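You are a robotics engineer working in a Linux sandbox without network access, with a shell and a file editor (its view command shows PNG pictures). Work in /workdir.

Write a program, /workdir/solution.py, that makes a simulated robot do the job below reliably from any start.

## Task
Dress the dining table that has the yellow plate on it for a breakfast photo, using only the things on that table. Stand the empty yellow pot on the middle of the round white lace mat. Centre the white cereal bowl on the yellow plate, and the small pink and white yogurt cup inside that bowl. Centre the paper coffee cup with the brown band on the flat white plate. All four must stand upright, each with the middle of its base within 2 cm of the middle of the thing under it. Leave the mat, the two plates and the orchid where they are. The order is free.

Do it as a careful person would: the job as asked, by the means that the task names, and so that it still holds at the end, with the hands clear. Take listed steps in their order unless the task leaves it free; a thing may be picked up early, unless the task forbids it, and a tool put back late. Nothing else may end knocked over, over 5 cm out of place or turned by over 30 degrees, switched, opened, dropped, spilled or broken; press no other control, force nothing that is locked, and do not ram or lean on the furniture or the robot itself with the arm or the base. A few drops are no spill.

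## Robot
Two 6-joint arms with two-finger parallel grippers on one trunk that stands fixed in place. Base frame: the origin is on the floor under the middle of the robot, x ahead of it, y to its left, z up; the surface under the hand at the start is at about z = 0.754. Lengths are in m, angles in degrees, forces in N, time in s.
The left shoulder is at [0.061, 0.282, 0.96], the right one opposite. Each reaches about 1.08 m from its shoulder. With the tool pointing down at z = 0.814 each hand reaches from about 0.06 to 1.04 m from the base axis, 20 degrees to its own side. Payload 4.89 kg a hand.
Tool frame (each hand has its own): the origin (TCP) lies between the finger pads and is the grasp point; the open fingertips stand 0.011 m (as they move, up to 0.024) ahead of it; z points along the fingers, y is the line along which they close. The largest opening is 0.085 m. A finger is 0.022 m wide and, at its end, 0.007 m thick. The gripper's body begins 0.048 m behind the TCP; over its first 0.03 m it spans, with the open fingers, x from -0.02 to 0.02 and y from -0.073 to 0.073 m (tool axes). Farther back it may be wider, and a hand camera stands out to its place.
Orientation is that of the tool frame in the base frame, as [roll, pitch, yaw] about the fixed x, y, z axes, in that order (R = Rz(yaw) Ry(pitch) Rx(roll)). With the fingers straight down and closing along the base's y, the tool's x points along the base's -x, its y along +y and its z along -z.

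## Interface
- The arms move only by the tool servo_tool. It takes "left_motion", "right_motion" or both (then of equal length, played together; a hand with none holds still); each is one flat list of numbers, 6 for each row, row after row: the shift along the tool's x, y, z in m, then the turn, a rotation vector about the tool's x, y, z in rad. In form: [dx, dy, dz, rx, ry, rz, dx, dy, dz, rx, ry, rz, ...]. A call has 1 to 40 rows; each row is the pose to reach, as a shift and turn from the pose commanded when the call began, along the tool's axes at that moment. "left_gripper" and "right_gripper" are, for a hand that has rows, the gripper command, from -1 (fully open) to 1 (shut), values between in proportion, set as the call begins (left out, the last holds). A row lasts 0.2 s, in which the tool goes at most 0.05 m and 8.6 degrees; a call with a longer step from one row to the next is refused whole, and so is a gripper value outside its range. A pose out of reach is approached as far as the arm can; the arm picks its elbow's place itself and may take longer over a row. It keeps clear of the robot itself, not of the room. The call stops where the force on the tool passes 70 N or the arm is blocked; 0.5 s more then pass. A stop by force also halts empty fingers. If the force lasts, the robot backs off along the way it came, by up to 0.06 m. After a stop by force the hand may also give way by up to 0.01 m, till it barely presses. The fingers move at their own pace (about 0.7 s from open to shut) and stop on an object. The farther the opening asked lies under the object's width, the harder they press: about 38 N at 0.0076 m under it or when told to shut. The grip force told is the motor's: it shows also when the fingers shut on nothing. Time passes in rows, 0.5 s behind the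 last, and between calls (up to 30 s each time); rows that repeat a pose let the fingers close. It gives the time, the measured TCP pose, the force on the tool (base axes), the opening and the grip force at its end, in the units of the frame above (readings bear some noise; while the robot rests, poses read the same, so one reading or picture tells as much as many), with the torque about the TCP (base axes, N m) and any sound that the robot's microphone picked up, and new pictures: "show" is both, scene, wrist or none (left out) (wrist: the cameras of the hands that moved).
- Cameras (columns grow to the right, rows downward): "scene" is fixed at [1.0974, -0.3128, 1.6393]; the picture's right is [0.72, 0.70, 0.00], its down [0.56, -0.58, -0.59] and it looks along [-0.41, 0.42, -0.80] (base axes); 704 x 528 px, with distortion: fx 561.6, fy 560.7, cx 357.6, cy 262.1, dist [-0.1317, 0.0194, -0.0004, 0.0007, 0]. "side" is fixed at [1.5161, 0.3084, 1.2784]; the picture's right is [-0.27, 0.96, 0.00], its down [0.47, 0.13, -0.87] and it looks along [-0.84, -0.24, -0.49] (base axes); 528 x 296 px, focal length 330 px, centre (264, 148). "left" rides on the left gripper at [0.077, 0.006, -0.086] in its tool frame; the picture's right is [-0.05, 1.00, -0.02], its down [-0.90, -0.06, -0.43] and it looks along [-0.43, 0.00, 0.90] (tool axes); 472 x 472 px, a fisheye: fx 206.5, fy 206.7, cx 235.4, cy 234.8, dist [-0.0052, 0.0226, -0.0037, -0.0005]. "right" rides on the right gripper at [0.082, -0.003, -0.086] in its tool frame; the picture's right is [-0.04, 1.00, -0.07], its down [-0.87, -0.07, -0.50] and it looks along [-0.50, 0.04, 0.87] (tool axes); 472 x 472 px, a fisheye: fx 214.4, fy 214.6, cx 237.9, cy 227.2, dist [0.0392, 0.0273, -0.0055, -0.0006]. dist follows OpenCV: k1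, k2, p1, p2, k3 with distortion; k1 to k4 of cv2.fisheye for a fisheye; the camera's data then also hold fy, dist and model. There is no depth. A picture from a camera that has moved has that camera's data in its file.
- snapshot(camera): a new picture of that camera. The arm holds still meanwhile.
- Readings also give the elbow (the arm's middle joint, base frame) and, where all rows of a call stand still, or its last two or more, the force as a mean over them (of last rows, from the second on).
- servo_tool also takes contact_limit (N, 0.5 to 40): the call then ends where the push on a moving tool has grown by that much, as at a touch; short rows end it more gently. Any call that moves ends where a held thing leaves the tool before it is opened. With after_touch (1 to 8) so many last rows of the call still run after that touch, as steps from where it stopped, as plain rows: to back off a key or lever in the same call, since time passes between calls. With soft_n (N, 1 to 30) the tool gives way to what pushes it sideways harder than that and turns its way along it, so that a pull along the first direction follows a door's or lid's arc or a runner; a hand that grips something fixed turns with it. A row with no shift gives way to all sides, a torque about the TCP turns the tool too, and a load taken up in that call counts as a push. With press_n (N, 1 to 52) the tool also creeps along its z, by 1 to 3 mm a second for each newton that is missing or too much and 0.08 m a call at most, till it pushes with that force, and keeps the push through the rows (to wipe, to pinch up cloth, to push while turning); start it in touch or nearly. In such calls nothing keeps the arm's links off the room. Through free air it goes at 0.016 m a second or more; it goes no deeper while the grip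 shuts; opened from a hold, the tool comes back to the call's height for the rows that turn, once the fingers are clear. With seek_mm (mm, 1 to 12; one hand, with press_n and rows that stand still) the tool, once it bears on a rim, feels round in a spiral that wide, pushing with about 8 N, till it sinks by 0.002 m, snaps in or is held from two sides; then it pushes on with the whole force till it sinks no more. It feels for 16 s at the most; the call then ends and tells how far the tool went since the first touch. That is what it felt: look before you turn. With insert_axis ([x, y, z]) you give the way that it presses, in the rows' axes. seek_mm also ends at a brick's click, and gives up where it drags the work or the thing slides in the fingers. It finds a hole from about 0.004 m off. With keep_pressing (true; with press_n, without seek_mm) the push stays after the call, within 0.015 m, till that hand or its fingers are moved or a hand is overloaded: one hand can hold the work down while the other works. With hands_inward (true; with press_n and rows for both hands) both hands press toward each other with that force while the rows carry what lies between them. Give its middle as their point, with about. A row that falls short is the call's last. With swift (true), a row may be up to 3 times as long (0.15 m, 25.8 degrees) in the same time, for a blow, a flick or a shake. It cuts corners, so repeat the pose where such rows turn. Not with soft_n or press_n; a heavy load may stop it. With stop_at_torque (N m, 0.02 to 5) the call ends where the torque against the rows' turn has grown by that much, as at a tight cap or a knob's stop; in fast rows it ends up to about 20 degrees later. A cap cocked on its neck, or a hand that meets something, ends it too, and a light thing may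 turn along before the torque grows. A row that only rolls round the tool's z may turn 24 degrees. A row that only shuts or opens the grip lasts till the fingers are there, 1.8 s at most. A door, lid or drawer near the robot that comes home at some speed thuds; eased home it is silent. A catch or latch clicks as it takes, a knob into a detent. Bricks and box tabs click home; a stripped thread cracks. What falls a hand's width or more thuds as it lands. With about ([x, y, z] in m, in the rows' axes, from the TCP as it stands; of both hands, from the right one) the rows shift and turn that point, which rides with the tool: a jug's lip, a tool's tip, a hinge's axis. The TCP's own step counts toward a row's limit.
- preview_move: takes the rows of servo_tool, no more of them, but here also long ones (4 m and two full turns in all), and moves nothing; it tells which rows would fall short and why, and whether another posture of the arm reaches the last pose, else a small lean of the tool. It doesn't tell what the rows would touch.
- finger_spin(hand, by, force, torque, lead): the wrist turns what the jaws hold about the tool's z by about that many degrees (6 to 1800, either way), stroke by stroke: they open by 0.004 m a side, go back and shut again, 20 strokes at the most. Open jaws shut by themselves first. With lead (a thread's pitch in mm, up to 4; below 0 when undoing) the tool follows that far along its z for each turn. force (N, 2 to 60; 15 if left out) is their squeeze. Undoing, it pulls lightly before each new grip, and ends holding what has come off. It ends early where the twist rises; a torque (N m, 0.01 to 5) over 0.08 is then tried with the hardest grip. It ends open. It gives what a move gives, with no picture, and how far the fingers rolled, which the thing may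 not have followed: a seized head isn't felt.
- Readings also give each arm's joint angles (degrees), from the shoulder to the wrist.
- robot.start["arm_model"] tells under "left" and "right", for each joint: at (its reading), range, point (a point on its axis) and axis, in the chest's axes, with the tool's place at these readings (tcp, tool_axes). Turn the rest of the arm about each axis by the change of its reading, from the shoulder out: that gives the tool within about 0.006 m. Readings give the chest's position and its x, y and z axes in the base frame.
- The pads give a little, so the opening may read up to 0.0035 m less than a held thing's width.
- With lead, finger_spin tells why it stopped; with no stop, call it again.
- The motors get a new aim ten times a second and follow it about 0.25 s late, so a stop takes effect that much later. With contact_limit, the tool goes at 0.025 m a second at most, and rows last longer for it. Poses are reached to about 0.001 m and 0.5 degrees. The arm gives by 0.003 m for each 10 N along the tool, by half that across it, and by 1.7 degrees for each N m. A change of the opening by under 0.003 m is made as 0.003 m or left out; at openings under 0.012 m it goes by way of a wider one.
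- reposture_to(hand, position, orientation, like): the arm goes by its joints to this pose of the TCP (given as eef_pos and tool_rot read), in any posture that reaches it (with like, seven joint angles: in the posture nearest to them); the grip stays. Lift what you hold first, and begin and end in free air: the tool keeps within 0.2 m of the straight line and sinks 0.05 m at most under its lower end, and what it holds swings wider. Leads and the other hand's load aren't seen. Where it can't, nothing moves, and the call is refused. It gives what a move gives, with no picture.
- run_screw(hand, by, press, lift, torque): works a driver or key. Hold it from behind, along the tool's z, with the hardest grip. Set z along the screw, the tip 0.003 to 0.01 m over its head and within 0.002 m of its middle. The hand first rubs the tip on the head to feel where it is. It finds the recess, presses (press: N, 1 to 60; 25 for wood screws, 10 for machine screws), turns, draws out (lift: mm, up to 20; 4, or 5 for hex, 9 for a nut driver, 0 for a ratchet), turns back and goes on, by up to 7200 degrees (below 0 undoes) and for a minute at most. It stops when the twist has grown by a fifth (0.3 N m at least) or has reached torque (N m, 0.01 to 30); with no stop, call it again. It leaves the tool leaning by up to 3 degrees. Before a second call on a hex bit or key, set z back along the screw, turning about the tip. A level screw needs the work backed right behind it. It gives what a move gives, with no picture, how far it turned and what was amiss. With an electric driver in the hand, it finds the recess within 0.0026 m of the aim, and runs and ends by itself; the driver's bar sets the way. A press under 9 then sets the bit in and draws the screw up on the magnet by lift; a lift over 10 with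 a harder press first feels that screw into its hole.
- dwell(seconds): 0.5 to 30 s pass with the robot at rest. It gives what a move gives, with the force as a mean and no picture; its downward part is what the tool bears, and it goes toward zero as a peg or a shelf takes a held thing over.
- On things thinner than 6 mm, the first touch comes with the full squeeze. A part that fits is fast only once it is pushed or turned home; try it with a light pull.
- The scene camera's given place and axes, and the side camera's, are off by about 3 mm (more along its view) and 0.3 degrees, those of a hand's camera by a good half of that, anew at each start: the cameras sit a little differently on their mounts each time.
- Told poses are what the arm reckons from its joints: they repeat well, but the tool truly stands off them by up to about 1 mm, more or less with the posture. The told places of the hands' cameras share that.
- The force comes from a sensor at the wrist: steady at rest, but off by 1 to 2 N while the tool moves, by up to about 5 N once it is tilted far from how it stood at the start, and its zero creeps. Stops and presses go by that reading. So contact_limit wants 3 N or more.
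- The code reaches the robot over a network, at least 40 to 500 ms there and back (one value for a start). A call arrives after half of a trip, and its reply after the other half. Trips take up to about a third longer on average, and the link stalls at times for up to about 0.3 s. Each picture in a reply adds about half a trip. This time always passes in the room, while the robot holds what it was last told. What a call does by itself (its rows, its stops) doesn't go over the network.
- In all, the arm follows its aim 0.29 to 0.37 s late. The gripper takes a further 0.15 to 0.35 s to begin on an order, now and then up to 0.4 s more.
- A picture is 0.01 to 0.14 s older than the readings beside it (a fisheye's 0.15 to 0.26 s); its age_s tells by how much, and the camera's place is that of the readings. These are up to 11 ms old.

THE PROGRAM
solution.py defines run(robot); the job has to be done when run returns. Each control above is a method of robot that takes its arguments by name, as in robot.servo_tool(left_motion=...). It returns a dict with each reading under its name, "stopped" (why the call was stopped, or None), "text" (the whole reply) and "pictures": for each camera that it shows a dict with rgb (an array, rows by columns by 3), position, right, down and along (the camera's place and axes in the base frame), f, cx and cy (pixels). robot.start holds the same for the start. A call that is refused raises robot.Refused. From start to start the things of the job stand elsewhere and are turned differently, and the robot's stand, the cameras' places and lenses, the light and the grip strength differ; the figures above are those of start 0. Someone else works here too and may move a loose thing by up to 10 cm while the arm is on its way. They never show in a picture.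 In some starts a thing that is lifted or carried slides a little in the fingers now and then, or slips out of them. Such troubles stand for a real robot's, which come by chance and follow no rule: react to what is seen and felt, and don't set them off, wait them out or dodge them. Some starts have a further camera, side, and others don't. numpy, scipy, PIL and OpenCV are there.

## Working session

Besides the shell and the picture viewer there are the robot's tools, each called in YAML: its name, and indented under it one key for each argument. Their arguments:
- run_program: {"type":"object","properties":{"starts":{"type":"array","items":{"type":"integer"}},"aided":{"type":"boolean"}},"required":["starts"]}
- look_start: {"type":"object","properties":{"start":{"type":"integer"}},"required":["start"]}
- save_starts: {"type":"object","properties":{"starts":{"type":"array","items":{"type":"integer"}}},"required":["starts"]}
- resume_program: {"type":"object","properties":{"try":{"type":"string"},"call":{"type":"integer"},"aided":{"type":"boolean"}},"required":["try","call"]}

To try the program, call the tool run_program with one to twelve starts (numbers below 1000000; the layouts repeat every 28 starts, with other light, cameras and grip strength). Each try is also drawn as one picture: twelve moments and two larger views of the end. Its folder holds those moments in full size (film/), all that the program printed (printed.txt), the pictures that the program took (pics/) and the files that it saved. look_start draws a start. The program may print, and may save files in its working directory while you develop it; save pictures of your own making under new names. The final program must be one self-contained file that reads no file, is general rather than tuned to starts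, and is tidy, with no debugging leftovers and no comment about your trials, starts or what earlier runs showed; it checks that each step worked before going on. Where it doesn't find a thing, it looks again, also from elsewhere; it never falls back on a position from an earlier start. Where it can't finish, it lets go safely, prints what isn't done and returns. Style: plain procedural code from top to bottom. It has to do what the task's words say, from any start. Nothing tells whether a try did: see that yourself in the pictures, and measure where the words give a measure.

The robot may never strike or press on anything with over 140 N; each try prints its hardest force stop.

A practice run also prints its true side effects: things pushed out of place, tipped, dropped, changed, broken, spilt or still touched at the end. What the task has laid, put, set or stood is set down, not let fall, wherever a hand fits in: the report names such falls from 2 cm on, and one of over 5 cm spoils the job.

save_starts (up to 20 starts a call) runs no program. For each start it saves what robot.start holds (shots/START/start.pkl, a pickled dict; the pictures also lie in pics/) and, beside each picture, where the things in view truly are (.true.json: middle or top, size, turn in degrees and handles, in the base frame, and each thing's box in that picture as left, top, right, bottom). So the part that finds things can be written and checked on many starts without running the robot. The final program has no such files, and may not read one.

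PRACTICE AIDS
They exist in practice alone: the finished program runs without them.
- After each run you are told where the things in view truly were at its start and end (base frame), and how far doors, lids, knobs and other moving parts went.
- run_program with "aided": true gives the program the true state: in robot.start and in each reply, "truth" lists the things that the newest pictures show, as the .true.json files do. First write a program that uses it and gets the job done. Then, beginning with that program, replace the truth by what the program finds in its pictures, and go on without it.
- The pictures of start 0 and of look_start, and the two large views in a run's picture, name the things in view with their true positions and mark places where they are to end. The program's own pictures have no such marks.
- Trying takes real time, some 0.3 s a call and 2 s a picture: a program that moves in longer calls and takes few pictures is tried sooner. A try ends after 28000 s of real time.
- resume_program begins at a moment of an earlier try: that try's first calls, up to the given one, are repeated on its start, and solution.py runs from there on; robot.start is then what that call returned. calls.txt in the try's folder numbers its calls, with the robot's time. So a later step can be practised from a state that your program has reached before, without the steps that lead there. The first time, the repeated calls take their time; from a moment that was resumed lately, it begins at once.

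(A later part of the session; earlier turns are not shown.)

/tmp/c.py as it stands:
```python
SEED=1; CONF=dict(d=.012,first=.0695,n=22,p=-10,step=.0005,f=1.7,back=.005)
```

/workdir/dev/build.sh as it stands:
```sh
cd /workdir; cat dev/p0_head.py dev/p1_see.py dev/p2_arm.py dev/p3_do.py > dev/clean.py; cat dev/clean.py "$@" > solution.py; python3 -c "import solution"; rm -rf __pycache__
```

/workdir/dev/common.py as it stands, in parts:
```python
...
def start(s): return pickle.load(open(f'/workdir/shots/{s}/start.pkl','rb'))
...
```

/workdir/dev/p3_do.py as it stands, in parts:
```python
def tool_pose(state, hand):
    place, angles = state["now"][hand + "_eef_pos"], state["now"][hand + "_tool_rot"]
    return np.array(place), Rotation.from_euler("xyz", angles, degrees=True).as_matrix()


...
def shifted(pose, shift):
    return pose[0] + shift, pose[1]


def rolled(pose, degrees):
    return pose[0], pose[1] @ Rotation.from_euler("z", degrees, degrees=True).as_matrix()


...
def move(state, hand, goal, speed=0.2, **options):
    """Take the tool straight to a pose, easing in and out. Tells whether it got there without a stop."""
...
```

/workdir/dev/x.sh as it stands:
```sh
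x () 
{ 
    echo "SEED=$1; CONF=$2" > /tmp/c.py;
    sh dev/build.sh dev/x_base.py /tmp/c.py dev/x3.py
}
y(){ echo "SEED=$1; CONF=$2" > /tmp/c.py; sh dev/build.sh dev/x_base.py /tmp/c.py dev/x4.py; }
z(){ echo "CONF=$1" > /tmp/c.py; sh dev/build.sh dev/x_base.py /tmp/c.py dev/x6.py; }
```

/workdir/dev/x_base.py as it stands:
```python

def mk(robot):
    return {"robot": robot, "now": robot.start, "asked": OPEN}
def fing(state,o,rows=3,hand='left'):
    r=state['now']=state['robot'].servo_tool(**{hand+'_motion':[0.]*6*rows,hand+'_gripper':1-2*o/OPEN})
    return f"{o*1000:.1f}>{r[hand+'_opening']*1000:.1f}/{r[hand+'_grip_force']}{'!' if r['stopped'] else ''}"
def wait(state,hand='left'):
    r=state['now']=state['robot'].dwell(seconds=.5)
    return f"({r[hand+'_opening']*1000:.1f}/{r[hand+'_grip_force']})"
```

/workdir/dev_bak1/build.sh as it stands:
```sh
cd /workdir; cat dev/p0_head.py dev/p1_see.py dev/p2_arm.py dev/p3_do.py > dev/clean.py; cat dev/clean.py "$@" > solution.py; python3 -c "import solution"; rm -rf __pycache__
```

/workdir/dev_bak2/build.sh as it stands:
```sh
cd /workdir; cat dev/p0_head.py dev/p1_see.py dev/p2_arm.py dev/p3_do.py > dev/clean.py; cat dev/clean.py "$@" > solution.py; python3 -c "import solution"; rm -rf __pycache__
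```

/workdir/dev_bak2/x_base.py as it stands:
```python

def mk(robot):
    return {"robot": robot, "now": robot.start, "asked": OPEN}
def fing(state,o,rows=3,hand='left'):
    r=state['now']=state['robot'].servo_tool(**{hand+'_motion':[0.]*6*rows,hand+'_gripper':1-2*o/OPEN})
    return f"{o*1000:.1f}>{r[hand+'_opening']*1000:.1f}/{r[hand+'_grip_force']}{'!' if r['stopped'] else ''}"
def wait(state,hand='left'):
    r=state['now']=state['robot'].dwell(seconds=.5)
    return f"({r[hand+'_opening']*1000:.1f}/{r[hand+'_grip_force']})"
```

run_program:
  starts: [167,168,169,170,171,172,173,174,175,176,177,178]

```text
start 167: the program ran to its end; ended at 307 s after 270 calls; force stops 0; side effects: none; picture: runs/062_start167/film.png
truly, at the start (base frame, m): short crock middle [0.782, -0.264, 0.816], turned 179.0 degrees; plastic lace doily middle [0.951, -0.12, 0.763], turned 179.0 degrees; cereal bowl middle [1.053, 0.134, 0.787], turned 179.0 degrees; waffle plate middle [0.81, 0.152, 0.77], turned 179.0 degrees; yogurt cup middle [0.936, 0.307, 0.793], turned 179.0 degrees; paper coffee cup middle [0.581, -0.242, 0.816], turned 179.0 degrees; breakfast plate middle [0.659, -0.035, 0.77], turned 179.0 degrees
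truly, at the end (base frame, m): short crock middle [0.951, -0.121, 0.817], turned 179.0 degrees; plastic lace doily middle [0.951, -0.12, 0.763], turned 179.0 degrees; cereal bowl middle [0.811, 0.152, 0.791], turned 178.0 degrees; waffle plate middle [0.81, 0.152, 0.77], turned 179.0 degrees; yogurt cup middle [0.811, 0.153, 0.801], turned 180.0 degrees; paper coffee cup middle [0.659, -0.034, 0.82], turned -180.0 degrees; breakfast plate middle [0.659, -0.035, 0.77], turned 179.0 degrees
The table is dressed.
bowl | look 2 bowl moved [0.011 0.075] | bowl | sq True 0.006 85.4 | yogurt | sq True 0.0657 2.7 | pot | cup | cpu 32

start 168: the program ran to its end; ended at 278 s after 246 calls; force stops 0; side effects: none; picture: runs/062_start168/film.png
truly, at the start (base frame, m): short crock middle [0.794, -0.213, 0.815], turned -175.0 degrees; plastic lace doily middle [0.949, -0.054, 0.755], turned -175.0 degrees; cereal bowl middle [1.027, 0.209, 0.779], turned -175.0 degrees; waffle plate middle [0.783, 0.203, 0.762], turned -175.0 degrees; yogurt cup middle [0.895, 0.37, 0.785], turned -175.0 degrees; paper coffee cup middle [0.591, -0.21, 0.808], turned -175.0 degrees; breakfast plate middle [0.65, 0.004, 0.762], turned -175.0 degrees
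truly, at the end (base frame, m): short crock middle [0.95, -0.054, 0.816], turned -176.0 degrees; plastic lace doily middle [0.95, -0.053, 0.755], turned -175.0 degrees; cereal bowl middle [0.784, 0.203, 0.783], turned 179.0 degrees; waffle plate middle [0.783, 0.203, 0.762], turned -175.0 degrees; yogurt cup middle [0.788, 0.204, 0.793], turned -175.0 degrees; paper coffee cup middle [0.653, 0.001, 0.812], turned -171.0 degrees; breakfast plate middle [0.65, 0.004, 0.762], turned -175.0 degrees
The table is dressed.
bowl | sq True 0.0027 84.7 | yogurt | sq True 0.0668 2.2 | pot | cup | cpu 28

start 169: the program ran to its end; ended at 265 s after 244 calls; force stops 0; side effects: none; picture: runs/062_start169/film.png
truly, at the start (base frame, m): short crock middle [0.787, -0.313, 0.817], turned -180.0 degrees; plastic lace doily middle [0.954, -0.167, 0.758], turned -180.0 degrees; cereal bowl middle [1.051, 0.09, 0.783], turned -180.0 degrees; waffle plate middle [0.807, 0.103, 0.766], turned -180.0 degrees; yogurt cup middle [0.93, 0.26, 0.789], turned -180.0 degrees; paper coffee cup middle [0.585, -0.295, 0.812], turned -180.0 degrees; breakfast plate middle [0.659, -0.087, 0.766], turned -180.0 degrees
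truly, at the end (base frame, m): short crock middle [0.955, -0.165, 0.818], turned -177.0 degrees; plastic lace doily middle [0.954, -0.166, 0.758], turned -180.0 degrees; cereal bowl middle [0.808, 0.101, 0.787], turned 176.0 degrees; waffle plate middle [0.807, 0.103, 0.766], turned -180.0 degrees; yogurt cup middle [0.807, 0.099, 0.797], turned -180.0 degrees; paper coffee cup middle [0.661, -0.085, 0.816], turned -174.0 degrees; breakfast plate middle [0.659, -0.087, 0.766], turned -180.0 degrees
The table is dressed.
bowl | sq True 0.0056 34.9 | yogurt | sq True 0.0687 2.4 | pot | cup | cpu 27

start 170: the program ran to its end; ended at 303 s after 248 calls; force stops 0; side effects: none; picture: runs/062_start170/film.png
truly, at the start (base frame, m): short crock middle [0.807, -0.26, 0.807], turned -177.0 degrees; plastic lace doily middle [0.969, -0.108, 0.753], turned -177.0 degrees; cereal bowl middle [1.057, 0.152, 0.778], turned -177.0 degrees; waffle plate middle [0.813, 0.156, 0.761], turned -177.0 degrees; yogurt cup middle [0.93, 0.318, 0.784], turned -177.0 degrees; paper coffee cup middle [0.605, -0.249, 0.807], turned -177.0 degrees; breakfast plate middle [0.672, -0.038, 0.761], turned -177.0 degrees
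truly, at the end (base frame, m): short crock middle [0.968, -0.108, 0.808], turned -178.0 degrees; plastic lace doily middle [0.968, -0.108, 0.753], turned -177.0 degrees; cereal bowl middle [0.814, 0.155, 0.782], turned 180.0 degrees; waffle plate middle [0.813, 0.156, 0.761], turned -177.0 degrees; yogurt cup middle [0.814, 0.155, 0.792], turned -178.0 degrees; paper coffee cup middle [0.672, -0.039, 0.811], turned -178.0 degrees; breakfast plate middle [0.672, -0.038, 0.761], turned -177.0 degrees
The table is dressed.
bowl | sq True 0.0056 61.9 | yogurt | sq True 0.0664 2.5 | pot | cup | cpu 27

start 171: the program ran to its end; ended at 361 s after 258 calls; force stops 0; side effects: none; picture: runs/062_start171/film.png
truly, at the start (base frame, m): short crock middle [0.769, -0.282, 0.816], turned -180.0 degrees; plastic lace doily middle [0.937, -0.136, 0.76], turned -180.0 degrees; cereal bowl middle [1.035, 0.119, 0.785], turned -180.0 degrees; waffle plate middle [0.792, 0.134, 0.768], turned -180.0 degrees; yogurt cup middle [0.916, 0.291, 0.791], turned -180.0 degrees; paper coffee cup middle [0.567, -0.263, 0.814], turned -180.0 degrees; breakfast plate middle [0.643, -0.054, 0.768], turned -180.0 degrees
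truly, at the end (base frame, m): short crock middle [0.936, -0.137, 0.817], turned -176.0 degrees; plastic lace doily middle [0.937, -0.136, 0.76], turned -180.0 degrees; cereal bowl middle [0.792, 0.134, 0.789], turned 179.0 degrees; waffle plate middle [0.792, 0.134, 0.768], turned -180.0 degrees; yogurt cup middle [0.792, 0.133, 0.799], turned 180.0 degrees; paper coffee cup middle [0.645, -0.055, 0.818], turned -178.0 degrees; breakfast plate middle [0.643, -0.054, 0.768], turned -180.0 degrees
The table is dressed.
bowl | look 2 bowl moved [-0.025  0.056] | bowl | sq True 0.0029 29.4 | yogurt | sq True 0.0657 2.9 | pot | cup | cpu 28

start 172: the program ran to its end; ended at 339 s after 247 calls; force stops 0; side effects: none; picture: runs/062_start172/film.png
truly, at the start (base frame, m): short crock middle [0.776, 0.331, 0.818], turned -138.0 degrees; plastic lace doily middle [0.804, 0.551, 0.763], turned -138.0 degrees; cereal bowl middle [0.707, 0.808, 0.787], turned -138.0 degrees; waffle plate middle [0.516, 0.656, 0.771], turned -138.0 degrees; yogurt cup middle [0.504, 0.855, 0.794], turned -138.0 degrees; paper coffee cup middle [0.614, 0.211, 0.817], turned -138.0 degrees; breakfast plate middle [0.531, 0.416, 0.771], turned -138.0 degrees
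truly, at the end (base frame, m): short crock middle [0.803, 0.55, 0.819], turned -133.0 degrees; plastic lace doily middle [0.804, 0.551, 0.763], turned -138.0 degrees; cereal bowl middle [0.516, 0.655, 0.791], turned -140.0 degrees; waffle plate middle [0.516, 0.656, 0.77], turned -138.0 degrees; yogurt cup middle [0.516, 0.655, 0.801], turned -135.0 degrees; paper coffee cup middle [0.533, 0.414, 0.821], turned -136.0 degrees; breakfast plate middle [0.53, 0.416, 0.771], turned -138.0 degrees
The table is dressed.
bowl | sq True 0.0051 41.3 | yogurt | sq True 0.0666 1.9 | pot | cup | cpu 28

start 173: the program ran to its end; ended at 277 s after 249 calls; force stops 0; side effects: none; picture: runs/062_start173/film.png
truly, at the start (base frame, m): short crock middle [0.763, 0.275, 0.808], turned -137.0 degrees; plastic lace doily middle [0.788, 0.496, 0.748], turned -137.0 degrees; cereal bowl middle [0.688, 0.751, 0.772], turned -137.0 degrees; waffle plate middle [0.499, 0.596, 0.756], turned -137.0 degrees; yogurt cup middle [0.484, 0.796, 0.779], turned -137.0 degrees; paper coffee cup middle [0.602, 0.153, 0.802], turned -137.0 degrees; breakfast plate middle [0.517, 0.357, 0.756], turned -137.0 degrees
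truly, at the end (base frame, m): short crock middle [0.788, 0.494, 0.809], turned -138.0 degrees; plastic lace doily middle [0.788, 0.496, 0.748], turned -137.0 degrees; cereal bowl middle [0.499, 0.596, 0.776], turned -135.0 degrees; waffle plate middle [0.499, 0.596, 0.756], turned -137.0 degrees; yogurt cup middle [0.499, 0.596, 0.786], turned -135.0 degrees; paper coffee cup middle [0.52, 0.355, 0.806], turned -143.0 degrees; breakfast plate middle [0.517, 0.357, 0.756], turned -137.0 degrees
The table is dressed.
bowl | sq True 0.003 39.1 | yogurt | sq True 0.0659 2.0 | pot | cup | cpu 28

start 174: the program ran to its end; ended at 329 s after 257 calls; force stops 0; side effects: none; picture: runs/062_start174/film.png
truly, at the start (base frame, m): short crock middle [0.753, -0.257, 0.816], turned -177.0 degrees; plastic lace doily middle [0.914, -0.104, 0.762], turned -177.0 degrees; cereal bowl middle [1.002, 0.155, 0.787], turned -177.0 degrees; waffle plate middle [0.758, 0.159, 0.77], turned -177.0 degrees; yogurt cup middle [0.875, 0.321, 0.793], turned -177.0 degrees; paper coffee cup middle [0.551, -0.247, 0.816], turned -177.0 degrees; breakfast plate middle [0.617, -0.036, 0.77], turned -177.0 degrees
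truly, at the end (base frame, m): short crock middle [0.913, -0.105, 0.817], turned -180.0 degrees; plastic lace doily middle [0.915, -0.105, 0.762], turned -177.0 degrees; cereal bowl middle [0.758, 0.16, 0.791], turned 179.0 degrees; waffle plate middle [0.758, 0.159, 0.77], turned -177.0 degrees; yogurt cup middle [0.759, 0.16, 0.801], turned -179.0 degrees; paper coffee cup middle [0.619, -0.036, 0.82], turned -174.0 degrees; breakfast plate middle [0.617, -0.036, 0.77], turned -177.0 degrees
The table is dressed.
bowl | sq True 0.0032 47.0 | yogurt | sq True 0.0659 2.4 | pot | cup | cpu 30

start 175: the program ran to its end; ended at 267 s after 242 calls; force stops 0; side effects: none; picture: runs/062_start175/film.png
truly, at the start (base frame, m): short crock middle [0.79, -0.284, 0.814], turned -180.0 degrees; plastic lace doily middle [0.958, -0.139, 0.76], turned -180.0 degrees; cereal bowl middle [1.057, 0.117, 0.784], turned -180.0 degrees; waffle plate middle [0.813, 0.131, 0.767], turned -180.0 degrees; yogurt cup middle [0.938, 0.288, 0.79], turned -180.0 degrees; paper coffee cup middle [0.589, -0.265, 0.814], turned -180.0 degrees; breakfast plate middle [0.664, -0.057, 0.767], turned -180.0 degrees
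truly, at the end (base frame, m): short crock middle [0.957, -0.14, 0.815], turned -178.0 degrees; plastic lace doily middle [0.958, -0.139, 0.76], turned -180.0 degrees; cereal bowl middle [0.813, 0.132, 0.788], turned 179.0 degrees; waffle plate middle [0.813, 0.132, 0.767], turned -180.0 degrees; yogurt cup middle [0.813, 0.132, 0.798], turned 180.0 degrees; paper coffee cup middle [0.665, -0.057, 0.818], turned -180.0 degrees; breakfast plate middle [0.664, -0.057, 0.767], turned -180.0 degrees
The table is dressed.
bowl | sq True 0.0055 90.3 | yogurt | sq True 0.0689 3.1 | pot | cup | cpu 27

start 176: the program ran to its end; ended at 312 s after 256 calls; force stops 0; side effects: none; picture: runs/062_start176/film.png
truly, at the start (base frame, m): short crock middle [0.804, -0.232, 0.819], turned -177.0 degrees; plastic lace doily middle [0.963, -0.078, 0.765], turned -177.0 degrees; cereal bowl middle [1.048, 0.183, 0.789], turned -177.0 degrees; waffle plate middle [0.804, 0.184, 0.772], turned -177.0 degrees; yogurt cup middle [0.92, 0.347, 0.796], turned -177.0 degrees; paper coffee cup middle [0.601, -0.223, 0.819], turned -177.0 degrees; breakfast plate middle [0.666, -0.012, 0.772], turned -177.0 degrees
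truly, at the end (base frame, m): short crock middle [0.963, -0.077, 0.82], turned -177.0 degrees; plastic lace doily middle [0.963, -0.078, 0.765], turned -177.0 degrees; cereal bowl middle [0.807, 0.184, 0.793], turned -178.0 degrees; waffle plate middle [0.804, 0.184, 0.772], turned -177.0 degrees; yogurt cup middle [0.808, 0.184, 0.804], turned -177.0 degrees; paper coffee cup middle [0.663, -0.014, 0.823], turned -174.0 degrees; breakfast plate middle [0.666, -0.012, 0.772], turned -177.0 degrees
The table is dressed.
look 0 bowl moved [-0.005 -0.012] | bowl | sq True 0.0059 21.0 | yogurt | sq True 0.0661 3.8 | pot | cup | cpu 30

start 177: the program ran to its end; ended at 278 s after 247 calls; force stops 0; side effects: none; picture: runs/062_start177/film.png
truly, at the start (base frame, m): short crock middle [0.776, -0.156, 0.813], turned -173.0 degrees; plastic lace doily middle [0.926, 0.007, 0.758], turned -173.0 degrees; cereal bowl middle [0.996, 0.272, 0.782], turned -173.0 degrees; waffle plate middle [0.752, 0.259, 0.765], turned -173.0 degrees; yogurt cup middle [0.858, 0.429, 0.789], turned -173.0 degrees; paper coffee cup middle [0.573, -0.159, 0.812], turned -173.0 degrees; breakfast plate middle [0.625, 0.056, 0.765], turned -173.0 degrees
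truly, at the end (base frame, m): short crock middle [0.926, 0.006, 0.814], turned -169.0 degrees; plastic lace doily middle [0.926, 0.007, 0.758], turned -173.0 degrees; cereal bowl middle [0.752, 0.259, 0.786], turned -172.0 degrees; waffle plate middle [0.752, 0.259, 0.765], turned -173.0 degrees; yogurt cup middle [0.752, 0.258, 0.796], turned -176.0 degrees; paper coffee cup middle [0.626, 0.056, 0.816], turned -180.0 degrees; breakfast plate middle [0.625, 0.056, 0.765], turned -174.0 degrees
The table is dressed.
bowl | sq True 0.0043 50.0 | yogurt | sq True 0.0673 2.1 | pot | cup | cpu 29

start 178: the program ran to its end; ended at 335 s after 254 calls; force stops 0; side effects: none; picture: runs/062_start178/film.png
truly, at the start (base frame, m): short crock middle [0.829, -0.165, 0.816], turned -175.0 degrees; plastic lace doily middle [0.983, -0.005, 0.759], turned -175.0 degrees; cereal bowl middle [1.06, 0.258, 0.784], turned -175.0 degrees; waffle plate middle [0.816, 0.251, 0.767], turned -175.0 degrees; yogurt cup middle [0.926, 0.418, 0.79], turned -175.0 degrees; paper coffee cup middle [0.626, -0.163, 0.813], turned -175.0 degrees; breakfast plate middle [0.684, 0.051, 0.767], turned -175.0 degrees
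truly, at the end (base frame, m): short crock middle [0.985, -0.006, 0.817], turned -173.0 degrees; plastic lace doily middle [0.983, -0.005, 0.759], turned -175.0 degrees; cereal bowl middle [0.817, 0.251, 0.787], turned 179.0 degrees; waffle plate middle [0.816, 0.251, 0.767], turned -175.0 degrees; yogurt cup middle [0.817, 0.251, 0.798], turned -177.0 degrees; paper coffee cup middle [0.684, 0.05, 0.817], turned -175.0 degrees; breakfast plate middle [0.684, 0.051, 0.767], turned -175.0 degrees
The table is dressed.
bowl | sq True 0.004 89.6 | yogurt | sq True 0.0671 2.9 | pot | look 30 pot moved [-0.017  0.053] | pot | cup | cpu 32
```

```bash
cd /workdir && sh dev/build.sh && cmp solution.py dev/clean.py && wc -l solution.py && grep -n -i "truth\|open(\|pickle\|debug\|practice\|trial\|start [0-9]" solution.py; grep -n "print(" solution.py; md5sum solution.py
```

```text
893 solution.py
590:        print(f"Something may have come to harm; the microphone heard: {state['now']['heard']}.")
843:            print(f"The {name} slipped out of the fingers.")
884:        print(f"The robot refused a call: {refusal}")
891:        print(f"Not done: the {name} is not seen to stand upright on the middle of the {JOBS[name]}.")
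893:        print("The table is dressed.")
1c3ea72523487957235302bd3ba417b6  solution.py
```

run_program:
  starts: [179,180,181,182,183,184,185,186,187,188,189,190]

```text
start 179: the program ran to its end; ended at 301 s after 331 calls; force stops 0; side effects: none; picture: runs/063_start179/film.png
truly, at the start (base frame, m): short crock middle [0.777, 0.286, 0.824], turned -142.0 degrees; plastic lace doily middle [0.819, 0.504, 0.764], turned -142.0 degrees; cereal bowl middle [0.74, 0.767, 0.788], turned -142.0 degrees; waffle plate middle [0.539, 0.628, 0.771], turned -142.0 degrees; yogurt cup middle [0.54, 0.828, 0.794], turned -142.0 degrees; paper coffee cup middle [0.606, 0.177, 0.817], turned -142.0 degrees; breakfast plate middle [0.538, 0.388, 0.771], turned -142.0 degrees
truly, at the end (base frame, m): short crock middle [0.82, 0.506, 0.825], turned -144.0 degrees; plastic lace doily middle [0.82, 0.504, 0.764], turned -142.0 degrees; cereal bowl middle [0.536, 0.628, 0.792], turned -144.0 degrees; waffle plate middle [0.539, 0.628, 0.771], turned -142.0 degrees; yogurt cup middle [0.537, 0.627, 0.802], turned -143.0 degrees; paper coffee cup middle [0.537, 0.388, 0.821], turned -144.0 degrees; breakfast plate middle [0.538, 0.388, 0.771], turned -142.0 degrees
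The table is dressed.

start 180: the program ran to its end; ended at 354 s after 326 calls; force stops 0; side effects: none; picture: runs/063_start180/film.png
truly, at the start (base frame, m): short crock middle [0.757, -0.311, 0.804], turned 179.0 degrees; plastic lace doily middle [0.928, -0.17, 0.749], turned 179.0 degrees; cereal bowl middle [1.034, 0.083, 0.774], turned 179.0 degrees; waffle plate middle [0.791, 0.104, 0.757], turned 179.0 degrees; yogurt cup middle [0.919, 0.257, 0.78], turned 179.0 degrees; paper coffee cup middle [0.556, -0.286, 0.803], turned 179.0 degrees; breakfast plate middle [0.637, -0.08, 0.757], turned 179.0 degrees
truly, at the end (base frame, m): short crock middle [0.93, -0.169, 0.805], turned 178.0 degrees; plastic lace doily middle [0.928, -0.17, 0.749], turned 179.0 degrees; cereal bowl middle [0.792, 0.103, 0.778], turned 175.0 degrees; waffle plate middle [0.791, 0.104, 0.757], turned 179.0 degrees; yogurt cup middle [0.791, 0.103, 0.788], turned 178.0 degrees; paper coffee cup middle [0.638, -0.079, 0.807], turned 179.0 degrees; breakfast plate middle [0.637, -0.08, 0.757], turned 179.0 degrees
The table is dressed.

start 181: the program ran to its end; ended at 281 s after 318 calls; force stops 0; side effects: none; picture: runs/063_start181/film.png
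truly, at the start (base frame, m): short crock middle [0.763, 0.347, 0.825], turned -139.0 degrees; plastic lace doily middle [0.795, 0.567, 0.763], turned -139.0 degrees; cereal bowl middle [0.703, 0.825, 0.788], turned -139.0 degrees; waffle plate middle [0.509, 0.677, 0.771], turned -139.0 degrees; yogurt cup middle [0.501, 0.877, 0.794], turned -139.0 degrees; paper coffee cup middle [0.598, 0.23, 0.817], turned -139.0 degrees; breakfast plate middle [0.519, 0.437, 0.771], turned -139.0 degrees
truly, at the end (base frame, m): short crock middle [0.796, 0.566, 0.826], turned -137.0 degrees; plastic lace doily middle [0.795, 0.567, 0.763], turned -139.0 degrees; cereal bowl middle [0.509, 0.677, 0.792], turned -144.0 degrees; waffle plate middle [0.509, 0.677, 0.771], turned -139.0 degrees; yogurt cup middle [0.508, 0.676, 0.802], turned -137.0 degrees; paper coffee cup middle [0.515, 0.437, 0.821], turned -135.0 degrees; breakfast plate middle [0.519, 0.437, 0.771], turned -139.0 degrees
The table is dressed.

start 182: the program ran to its end; ended at 299 s after 316 calls; force stops 0; side effects: none; picture: runs/063_start182/film.png
truly, at the start (base frame, m): short crock middle [0.806, 0.275, 0.817], turned -139.0 degrees; plastic lace doily middle [0.838, 0.495, 0.763], turned -139.0 degrees; cereal bowl middle [0.746, 0.753, 0.787], turned -139.0 degrees; waffle plate middle [0.552, 0.605, 0.77], turned -139.0 degrees; yogurt cup middle [0.544, 0.805, 0.794], turned -139.0 degrees; paper coffee cup middle [0.64, 0.158, 0.817], turned -139.0 degrees; breakfast plate middle [0.562, 0.365, 0.77], turned -139.0 degrees
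truly, at the end (base frame, m): short crock middle [0.839, 0.494, 0.818], turned -131.0 degrees; plastic lace doily middle [0.838, 0.495, 0.763], turned -139.0 degrees; cereal bowl middle [0.551, 0.606, 0.791], turned -145.0 degrees; waffle plate middle [0.552, 0.606, 0.77], turned -139.0 degrees; yogurt cup middle [0.55, 0.606, 0.802], turned -139.0 degrees; paper coffee cup middle [0.563, 0.363, 0.821], turned -144.0 degrees; breakfast plate middle [0.562, 0.365, 0.77], turned -139.0 degrees
The table is dressed.

start 183: the program ran to its end; ended at 318 s after 322 calls; force stops 0; side effects: none; picture: runs/063_start183/film.png
truly, at the start (base frame, m): short crock middle [0.795, 0.337, 0.819], turned -136.0 degrees; plastic lace doily middle [0.813, 0.558, 0.761], turned -136.0 degrees; cereal bowl middle [0.705, 0.81, 0.786], turned -136.0 degrees; waffle plate middle [0.521, 0.65, 0.769], turned -136.0 degrees; yogurt cup middle [0.5, 0.849, 0.792], turned -136.0 degrees; paper coffee cup middle [0.637, 0.209, 0.815], turned -136.0 degrees; breakfast plate middle [0.546, 0.411, 0.769], turned -136.0 degrees
truly, at the end (base frame, m): short crock middle [0.812, 0.558, 0.82], turned -132.0 degrees; plastic lace doily middle [0.813, 0.558, 0.761], turned -136.0 degrees; cereal bowl middle [0.517, 0.644, 0.789], turned -136.0 degrees; waffle plate middle [0.521, 0.65, 0.769], turned -136.0 degrees; yogurt cup middle [0.516, 0.643, 0.8], turned -135.0 degrees; paper coffee cup middle [0.546, 0.411, 0.819], turned -135.0 degrees; breakfast plate middle [0.546, 0.411, 0.769], turned -136.0 degrees
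The table is dressed.

start 184: the program ran to its end; ended at 257 s after 301 calls; force stops 0; side effects: none; picture: runs/063_start184/film.png
truly, at the start (base frame, m): short crock middle [0.781, -0.313, 0.812], turned 178.0 degrees; plastic lace doily middle [0.953, -0.173, 0.751], turned 178.0 degrees; cereal bowl middle [1.06, 0.08, 0.776], turned 178.0 degrees; waffle plate middle [0.817, 0.102, 0.759], turned 178.0 degrees; yogurt cup middle [0.946, 0.255, 0.782], turned 178.0 degrees; paper coffee cup middle [0.581, -0.288, 0.805], turned 178.0 degrees; breakfast plate middle [0.662, -0.082, 0.759], turned 178.0 degrees
truly, at the end (base frame, m): short crock middle [0.953, -0.173, 0.813], turned -179.0 degrees; plastic lace doily middle [0.954, -0.173, 0.751], turned 178.0 degrees; cereal bowl middle [0.817, 0.101, 0.78], turned 174.0 degrees; waffle plate middle [0.817, 0.102, 0.759], turned 178.0 degrees; yogurt cup middle [0.817, 0.101, 0.79], turned 179.0 degrees; paper coffee cup middle [0.664, -0.084, 0.809], turned -177.0 degrees; breakfast plate middle [0.662, -0.082, 0.759], turned 178.0 degrees
The table is dressed.

start 185: the program ran to its end; ended at 446 s after 340 calls; force stops 0; side effects: none; picture: runs/063_start185/film.png
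truly, at the start (base frame, m): short crock middle [0.822, -0.235, 0.819], turned -175.0 degrees; plastic lace doily middle [0.975, -0.075, 0.764], turned -175.0 degrees; cereal bowl middle [1.051, 0.189, 0.789], turned -175.0 degrees; waffle plate middle [0.807, 0.181, 0.772], turned -175.0 degrees; yogurt cup middle [0.916, 0.348, 0.795], turned -175.0 degrees; paper coffee cup middle [0.619, -0.234, 0.818], turned -175.0 degrees; breakfast plate middle [0.675, -0.02, 0.772], turned -175.0 degrees
truly, at the end (base frame, m): short crock middle [0.974, -0.075, 0.82], turned -175.0 degrees; plastic lace doily middle [0.975, -0.075, 0.764], turned -175.0 degrees; cereal bowl middle [0.806, 0.18, 0.793], turned -172.0 degrees; waffle plate middle [0.807, 0.18, 0.772], turned -175.0 degrees; yogurt cup middle [0.805, 0.18, 0.803], turned -176.0 degrees; paper coffee cup middle [0.675, -0.02, 0.822], turned -172.0 degrees; breakfast plate middle [0.675, -0.021, 0.772], turned -175.0 degrees
The table is dressed.

start 186: the program ran to its end; ended at 290 s after 313 calls; force stops 0; side effects: none; picture: runs/063_start186/film.png
truly, at the start (base frame, m): short crock middle [0.774, -0.212, 0.805], turned -175.0 degrees; plastic lace doily middle [0.929, -0.053, 0.75], turned -175.0 degrees; cereal bowl middle [1.005, 0.211, 0.775], turned -175.0 degrees; waffle plate middle [0.761, 0.204, 0.758], turned -175.0 degrees; yogurt cup middle [0.871, 0.371, 0.781], turned -175.0 degrees; paper coffee cup middle [0.572, -0.21, 0.804], turned -175.0 degrees; breakfast plate middle [0.629, 0.004, 0.758], turned -175.0 degrees
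truly, at the end (base frame, m): short crock middle [0.928, -0.053, 0.806], turned -176.0 degrees; plastic lace doily middle [0.929, -0.053, 0.75], turned -175.0 degrees; cereal bowl middle [0.761, 0.205, 0.778], turned -170.0 degrees; waffle plate middle [0.761, 0.204, 0.758], turned -175.0 degrees; yogurt cup middle [0.759, 0.208, 0.788], turned -176.0 degrees; paper coffee cup middle [0.628, 0.001, 0.808], turned -174.0 degrees; breakfast plate middle [0.629, 0.003, 0.758], turned -175.0 degrees
The table is dressed.

start 187: the program ran to its end; ended at 384 s after 314 calls; force stops 0; side effects: none; picture: runs/063_start187/film.png
truly, at the start (base frame, m): short crock middle [0.816, -0.227, 0.816], turned -174.0 degrees; plastic lace doily middle [0.967, -0.065, 0.756], turned -174.0 degrees; cereal bowl middle [1.039, 0.2, 0.781], turned -174.0 degrees; waffle plate middle [0.795, 0.189, 0.764], turned -174.0 degrees; yogurt cup middle [0.902, 0.358, 0.787], turned -174.0 degrees; paper coffee cup middle [0.613, -0.229, 0.81], turned -174.0 degrees; breakfast plate middle [0.667, -0.014, 0.764], turned -174.0 degrees
truly, at the end (base frame, m): short crock middle [0.969, -0.065, 0.817], turned -174.0 degrees; plastic lace doily middle [0.967, -0.064, 0.756], turned -174.0 degrees; cereal bowl middle [0.796, 0.188, 0.784], turned -179.0 degrees; waffle plate middle [0.795, 0.189, 0.764], turned -174.0 degrees; yogurt cup middle [0.795, 0.189, 0.795], turned -174.0 degrees; paper coffee cup middle [0.667, -0.016, 0.814], turned -171.0 degrees; breakfast plate middle [0.667, -0.014, 0.764], turned -174.0 degrees
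The table is dressed.

start 188: the program ran to its end; ended at 440 s after 344 calls; force stops 0; side effects: left yogurt broken; picture: runs/063_start188/film.png
truly, at the start (base frame, m): short crock middle [0.771, -0.266, 0.821], turned 179.0 degrees; plastic lace doily middle [0.94, -0.123, 0.763], turned 179.0 degrees; cereal bowl middle [1.043, 0.132, 0.787], turned 179.0 degrees; waffle plate middle [0.799, 0.149, 0.77], turned 179.0 degrees; yogurt cup middle [0.925, 0.304, 0.793], turned 179.0 degrees; paper coffee cup middle [0.57, -0.244, 0.817], turned 179.0 degrees; breakfast plate middle [0.648, -0.037, 0.77], turned 179.0 degrees
truly, at the end (base frame, m): short crock middle [0.941, -0.123, 0.822], turned 170.0 degrees; plastic lace doily middle [0.94, -0.123, 0.763], turned 179.0 degrees; cereal bowl middle [0.8, 0.149, 0.791], turned 175.0 degrees; waffle plate middle [0.799, 0.149, 0.77], turned 179.0 degrees; yogurt cup middle [0.799, 0.148, 0.801], turned -180.0 degrees; paper coffee cup middle [0.648, -0.037, 0.821], turned -179.0 degrees; breakfast plate middle [0.648, -0.037, 0.77], turned 179.0 degrees
Something may have come to harm; the microphone heard: crack.
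The table is dressed.

start 189: the program ran to its end; ended at 326 s after 320 calls; force stops 0; side effects: none; picture: runs/063_start189/film.png
truly, at the start (base frame, m): short crock middle [0.793, 0.339, 0.801], turned -136.0 degrees; plastic lace doily middle [0.813, 0.56, 0.747], turned -136.0 degrees; cereal bowl middle [0.708, 0.813, 0.771], turned -136.0 degrees; waffle plate middle [0.522, 0.655, 0.754], turned -136.0 degrees; yogurt cup middle [0.503, 0.854, 0.777], turned -136.0 degrees; paper coffee cup middle [0.634, 0.213, 0.801], turned -136.0 degrees; breakfast plate middle [0.545, 0.416, 0.754], turned -136.0 degrees
truly, at the end (base frame, m): short crock middle [0.814, 0.561, 0.802], turned -138.0 degrees; plastic lace doily middle [0.813, 0.56, 0.747], turned -136.0 degrees; cereal bowl middle [0.52, 0.655, 0.775], turned -136.0 degrees; waffle plate middle [0.522, 0.655, 0.754], turned -136.0 degrees; yogurt cup middle [0.52, 0.654, 0.785], turned -135.0 degrees; paper coffee cup middle [0.543, 0.416, 0.805], turned -135.0 degrees; breakfast plate middle [0.545, 0.416, 0.754], turned -136.0 degrees
The table is dressed.

start 190: the program ran to its end; ended at 446 s after 319 calls; force stops 0; side effects: none; picture: runs/063_start190/film.png
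truly, at the start (base frame, m): short crock middle [0.774, -0.313, 0.811], turned 178.0 degrees; plastic lace doily middle [0.947, -0.175, 0.758], turned 178.0 degrees; cereal bowl middle [1.056, 0.077, 0.782], turned 178.0 degrees; waffle plate middle [0.813, 0.101, 0.765], turned 178.0 degrees; yogurt cup middle [0.943, 0.253, 0.788], turned 178.0 degrees; paper coffee cup middle [0.573, -0.286, 0.811], turned 178.0 degrees; breakfast plate middle [0.657, -0.081, 0.765], turned 178.0 degrees
truly, at the end (base frame, m): short crock middle [0.95, -0.174, 0.812], turned 165.0 degrees; plastic lace doily middle [0.947, -0.174, 0.758], turned 178.0 degrees; cereal bowl middle [0.815, 0.099, 0.786], turned 174.0 degrees; waffle plate middle [0.814, 0.101, 0.765], turned 178.0 degrees; yogurt cup middle [0.814, 0.1, 0.796], turned 178.0 degrees; paper coffee cup middle [0.656, -0.082, 0.815], turned 178.0 degrees; breakfast plate middle [0.657, -0.081, 0.765], turned 178.0 degrees
The table is dressed.
```

```bash
cd /workdir && cp solution.py dev/final_063.py && awk '{if($4!=p){if(p)printf "%s x%d @%d; ",p,n,s; n=0; s=$1} p=$4; n++}' runs/063_start188/calls.txt | tr ';' '\n' | grep -v "x[1-6] "; head -3 runs/063_start188/calls.txt; ls runs/063_start188/film; cat runs/063_start188/pics/$(ls runs/063_start188/pics | grep left.json | sed -n 22p) | head -c 900
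```

```text
 servo_tool x46 @96
 
1 9.0 s servo_tool
2 11.3 s servo_tool
3 15.6 s servo_tool
00_0s.png
01_47s.png
02_108s.png
03_207s.png
04_269s.png
05_298s.png
06_328s.png
07_378s.png
08_390s.png
09_401s.png
10_423s.png
11_440s.png
{"position": [0.8302, 0.3093, 0.8821], "right": [-0.0035, 0.9999, 0.0159], "down": [0.7822, -0.0071, 0.623], "along": [0.623, 0.0146, -0.782], "f": 201.8, "cx": 233.1, "cy": 237.2, "fy": 202.0, "dist": [0.0203, 0.0179, -0.005, 0.0001], "model": "fisheye", "age_s": 0.218}
```

View /workdir/runs/063_start188/film.png

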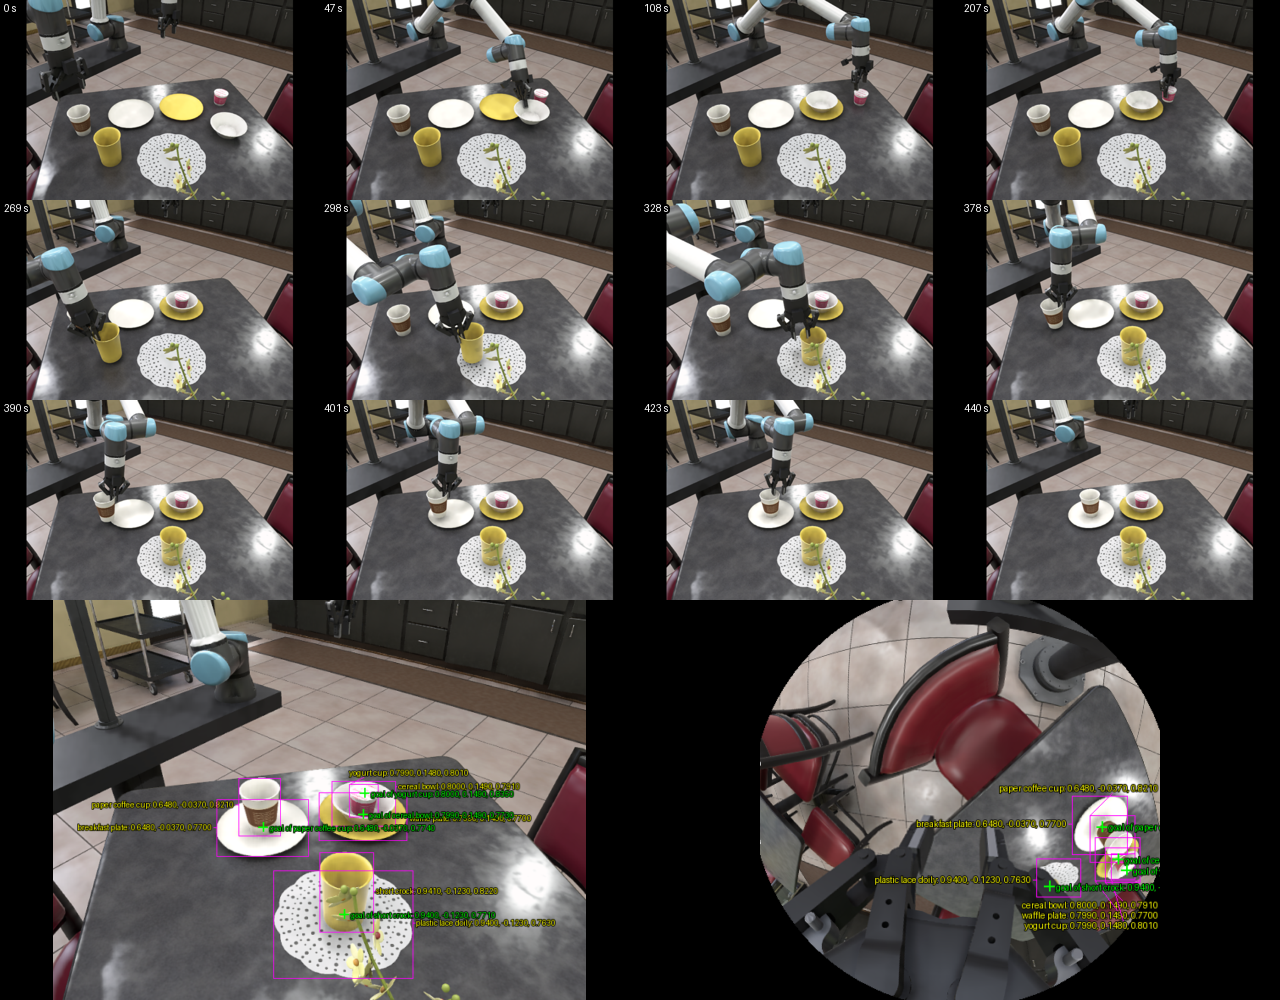

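```bash
cd /workdir && cat > dev/x7.py <<'EOF'
def run(robot):
    s=mk(robot); p=tool_pose(s,'left'); out=[]
    r=robot.snapshot(camera='side'); t=[t for t in r['truth'] if 'yog' in t['name']][0]
    print(p[0],robot.start['left_tool_rot'],t)
    print(fing(s,0.,3,'right'))
    for o in CONF['first']-.0005*np.arange(24):
        out.append(fing(s,o)+('C' if s['now'].get('heard') else ''))
        if s['now']['left_grip_force']>1.7: break
        fing(s,o+.005)
    print(*out)
EOF
echo "CONF=dict(first=.0703)" > /tmp/c.py; sh dev/build.sh dev/x_base.py /tmp/c.py dev/x7.py; sed -n 92,142p runs/063_start188/calls.txt | awk '{printf "%s:%.1f ", $1, $2-p; p=$2}'
```

```text
92:113.6 93:0.4 94:0.5 95:0.5 96:2.2 97:2.0 98:1.9 99:1.9 100:1.9 101:1.9 102:1.9 103:1.9 104:2.0 105:1.9 106:1.9 107:1.9 108:1.7 109:1.7 110:1.7 111:1.9 112:2.0 113:1.9 114:1.7 115:1.9 116:1.9 117:1.9 118:2.0 119:1.9 120:2.0 121:1.9 122:1.8 123:1.7 124:1.7 125:1.9 126:1.9 127:1.9 128:1.9 129:2.0 130:1.7 131:1.7 132:1.9 133:1.9 134:1.9 135:1.7 136:1.9 137:1.8 138:1.9 139:1.9 140:1.7 141:1.7 142:0.3 
```

resume_program:
  try: "063_start188"
  call: 95
  aided: true

```text
start 188: the program ran to its end; ended at 201 s after 47 calls; force stops 0; side effects: left yogurt broken; left yogurt is still touched; picture: runs/064_start188/film.png
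truly, at the start (base frame, m): short crock middle [0.771, -0.266, 0.821], turned 179.0 degrees; plastic lace doily middle [0.94, -0.123, 0.763], turned 179.0 degrees; cereal bowl middle [1.043, 0.132, 0.787], turned 179.0 degrees; waffle plate middle [0.799, 0.149, 0.77], turned 179.0 degrees; yogurt cup middle [0.925, 0.304, 0.793], turned 179.0 degrees; paper coffee cup middle [0.57, -0.244, 0.817], turned 179.0 degrees; breakfast plate middle [0.648, -0.037, 0.77], turned 179.0 degrees
truly, at the end (base frame, m): short crock middle [0.771, -0.266, 0.821], turned 179.0 degrees; plastic lace doily middle [0.94, -0.123, 0.763], turned 179.0 degrees; cereal bowl middle [0.8, 0.149, 0.791], turned 175.0 degrees; waffle plate middle [0.799, 0.149, 0.77], turned 179.0 degrees; yogurt cup middle [0.926, 0.304, 0.793], turned 180.0 degrees; paper coffee cup middle [0.57, -0.244, 0.817], turned 179.0 degrees; breakfast plate middle [0.648, -0.037, 0.77], turned 179.0 degrees; dining chair middle [1.176, 0.389, 0.427], turned -42.0 degrees
[0.926  0.3043 0.8118] [179.8, 10.0, -179.9] {'name': 'yogurt cup', 'centre': [0.925, 0.304, 0.793], 'size': [0.07, 0.067, 0.062], 'yaw': 179.0, 'tilt': 0, 'foot_top_z': [0.762, 0.824]}
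0.0>0.0/61.3
70.3>70.4/0.0 69.8>70.4/0.1 69.3>69.3/0.0 68.8>69.3/0.1 68.3>68.4/0.2 67.8>68.4/0.1 67.3>67.1/0.1 66.8>67.1/0.0 66.3>66.4/0.2 65.8>66.4/0.0 65.3>65.6/1.2 64.8>65.6/0.8 64.3>64.5/0.3!C 63.8>64.5/0.0 63.3>63.1/0.0 62.8>63.1/0.0 62.3>62.5/0.1 61.8>62.5/0.1 61.3>61.2/0.0 60.8>61.2/0.1 60.3>60.5/0.9 59.8>60.7/0.4 59.3>60.1/2.7
```

```bash
cd /workdir && grep -c "fingers.*left the tool" runs/062_*/trace.txt | tr '\n' ' ' | sed 's/runs.062_start//g; s/.trace.txt//g'; cat > dev/x8.py <<'EOF'
def run(robot):
    s=mk(robot); p=tool_pose(s,'left'); rng=np.random.default_rng(SEED)
    for c in CONF:
        out=[]; bad=False
        for k in range(c['n']):
            if k%3==0:
                fing(s,.074,1)
                q=rolled(shifted(p,p[1]@(rng.normal(0,1,3)*[.001,.0003,.001]+c.get('off',[0,0,0]))),rng.normal(c.get('yaw',0),.7))
                move(s,'left',q,.1); fing(s,c['o']+.002,1); fing(s,.074,1)
            fing(s,c['o']+c['back'],1)
            r=fing(s,c['o'],2); out.append(r.split('/')[1]); cr=bool(s['now'].get('heard'))
            bad=cr or s['now']['left_grip_force']<.5
            if bad: break
        print(c,'CRACK' if cr else 'DENT' if bad else 'ok',k+1,*out[-14:])
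        if bad: break
EOF
cat >> dev/x.sh <<'EOF'
w(){ echo "SEED=$1; CONF=$2" > /tmp/c.py; sh dev/build.sh dev/x_base.py /tmp/c.py dev/x8.py; }
EOF
. dev/x.sh; w 1 "[dict(o=.064,back=.003,n=60),dict(o=.064,back=.006,n=60),dict(o=.064,back=.011,n=60)]"
```

```text
167:0 168:0 169:0 170:0 171:0 172:0 173:0 174:0 175:0 176:0 177:0 178:0 
```

resume_program:
  try: "063_start188"
  call: 95
  aided: true

```text
start 188: the program ran to its end; ended at 140 s after 16 calls; force stops 0; side effects: left yogurt broken; the hand isn't clear of left yogurt; picture: runs/065_start188/film.png
truly, at the start (base frame, m): short crock middle [0.771, -0.266, 0.821], turned 179.0 degrees; plastic lace doily middle [0.94, -0.123, 0.763], turned 179.0 degrees; cereal bowl middle [1.043, 0.132, 0.787], turned 179.0 degrees; waffle plate middle [0.799, 0.149, 0.77], turned 179.0 degrees; yogurt cup middle [0.925, 0.304, 0.793], turned 179.0 degrees; paper coffee cup middle [0.57, -0.244, 0.817], turned 179.0 degrees; breakfast plate middle [0.648, -0.037, 0.77], turned 179.0 degrees
truly, at the end (base frame, m): short crock middle [0.771, -0.266, 0.821], turned 179.0 degrees; plastic lace doily middle [0.94, -0.123, 0.763], turned 179.0 degrees; cereal bowl middle [0.8, 0.149, 0.791], turned 175.0 degrees; waffle plate middle [0.799, 0.149, 0.77], turned 179.0 degrees; yogurt cup middle [0.926, 0.305, 0.793], turned -180.0 degrees; paper coffee cup middle [0.57, -0.244, 0.817], turned 179.0 degrees; breakfast plate middle [0.648, -0.037, 0.77], turned 179.0 degrees; dining chair middle [1.176, 0.389, 0.427], turned -42.0 degrees
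{'o': 0.064, 'back': 0.003, 'n': 60} CRACK 4 4.5 8.0 9.4 0.2!
```

```bash
cd /workdir && cat > dev/x9.py <<'EOF'
def run(robot):
    s=mk(robot); p=tool_pose(s,'left')
    for o in (.068,.067,.066): fing(s,o,1); fing(s,o+.005,1)
    for o,yaws in CONF:
        out=[]
        for y in yaws:
            move(s,'left',rolled(p,y),.1)
            r=fing(s,o,3); out.append(f"{y}:{r.split('>')[1]}")
            if s['now'].get('heard'): print(*out,'CRACK'); return
            fing(s,o+.005,1)
        print(o,*out)
EOF
echo "CONF=[(.066,[0,1.5,-1.5,3,-3,4.5,-4.5,0]),(.065,[0,1,-1,0,1.5,-1.5,0,2,-2,0,2.5,-2.5,0,3,-3,0,4,-4,0])]" > /tmp/c.py; sh dev/build.sh dev/x_base.py /tmp/c.py dev/x9.py
```

```text
(no output)
```

resume_program:
  try: "063_start188"
  call: 95
  aided: true

```text
start 188: the program ran to its end; ended at 222 s after 65 calls; force stops 0; side effects: left yogurt broken; the hand isn't clear of left yogurt; picture: runs/066_start188/film.png
truly, at the start (base frame, m): short crock middle [0.771, -0.266, 0.821], turned 179.0 degrees; plastic lace doily middle [0.94, -0.123, 0.763], turned 179.0 degrees; cereal bowl middle [1.043, 0.132, 0.787], turned 179.0 degrees; waffle plate middle [0.799, 0.149, 0.77], turned 179.0 degrees; yogurt cup middle [0.925, 0.304, 0.793], turned 179.0 degrees; paper coffee cup middle [0.57, -0.244, 0.817], turned 179.0 degrees; breakfast plate middle [0.648, -0.037, 0.77], turned 179.0 degrees
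truly, at the end (base frame, m): short crock middle [0.771, -0.266, 0.821], turned 179.0 degrees; plastic lace doily middle [0.94, -0.123, 0.763], turned 179.0 degrees; cereal bowl middle [0.8, 0.149, 0.791], turned 175.0 degrees; waffle plate middle [0.799, 0.149, 0.77], turned 179.0 degrees; yogurt cup middle [0.926, 0.305, 0.793], turned -180.0 degrees; paper coffee cup middle [0.57, -0.244, 0.817], turned 179.0 degrees; breakfast plate middle [0.648, -0.037, 0.77], turned 179.0 degrees; dining chair middle [1.176, 0.389, 0.427], turned -42.0 degrees
0.066 0:66.4/0.0 1.5:66.4/0.0 -1.5:66.4/0.2 3:66.4/0.6 -3:66.9/1.1 4.5:66.9/0.2 -4.5:67.1/1.3 0:66.0/0.7
0:65.1/1.8 1:65.6/1.5 -1:66.0/2.2 0:66.0/0.9 1.5:66.0/0.9 -1.5:65.6/3.1 0:65.6/0.9 2:66.0/1.4 -2:66.0/2.4 0:65.1/2.4 2.5:66.0/3.2 -2.5:64.9/0.2! CRACK
```

```bash
cd /workdir && for f in $(grep -l finger_spin runs/*/solution.py); do d=$(dirname $f); echo $d; grep -h finger_spin $f | cut -c1-200; head -c 1500 $d/printed.txt; done; echo done
```

```text
runs/029_start7
        r=s['now']=robot.finger_spin(hand='left',by=-6 ,force=6,lead=-1)
ht_wrist_torque: [-0.09, 0.05, 0.0]
right_opening: 0.0852
right_grip_force: 0.1
right_joint angles: [-26.9, -11.7, 0.0, 108.6, 97.0, 90.0, -26.9]
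right_elbow: [-0.014, -0.375, 1.376]
chest position: [0.0002, 0.0002, 0.96]
chest axes: [[1.0, 0.0, 0.0], [0.0, 1.0, 0.0], [0.0, 0.0, 1.0]]
heard: crack
fingers rolled: -6.0
strokes: 1
67.2 0.0636 0.4 [0.9338, 0.2914, 0.817] [-179.1, 10.2, 171.0] [0.3, -0.3, -0.3] None True
done
```

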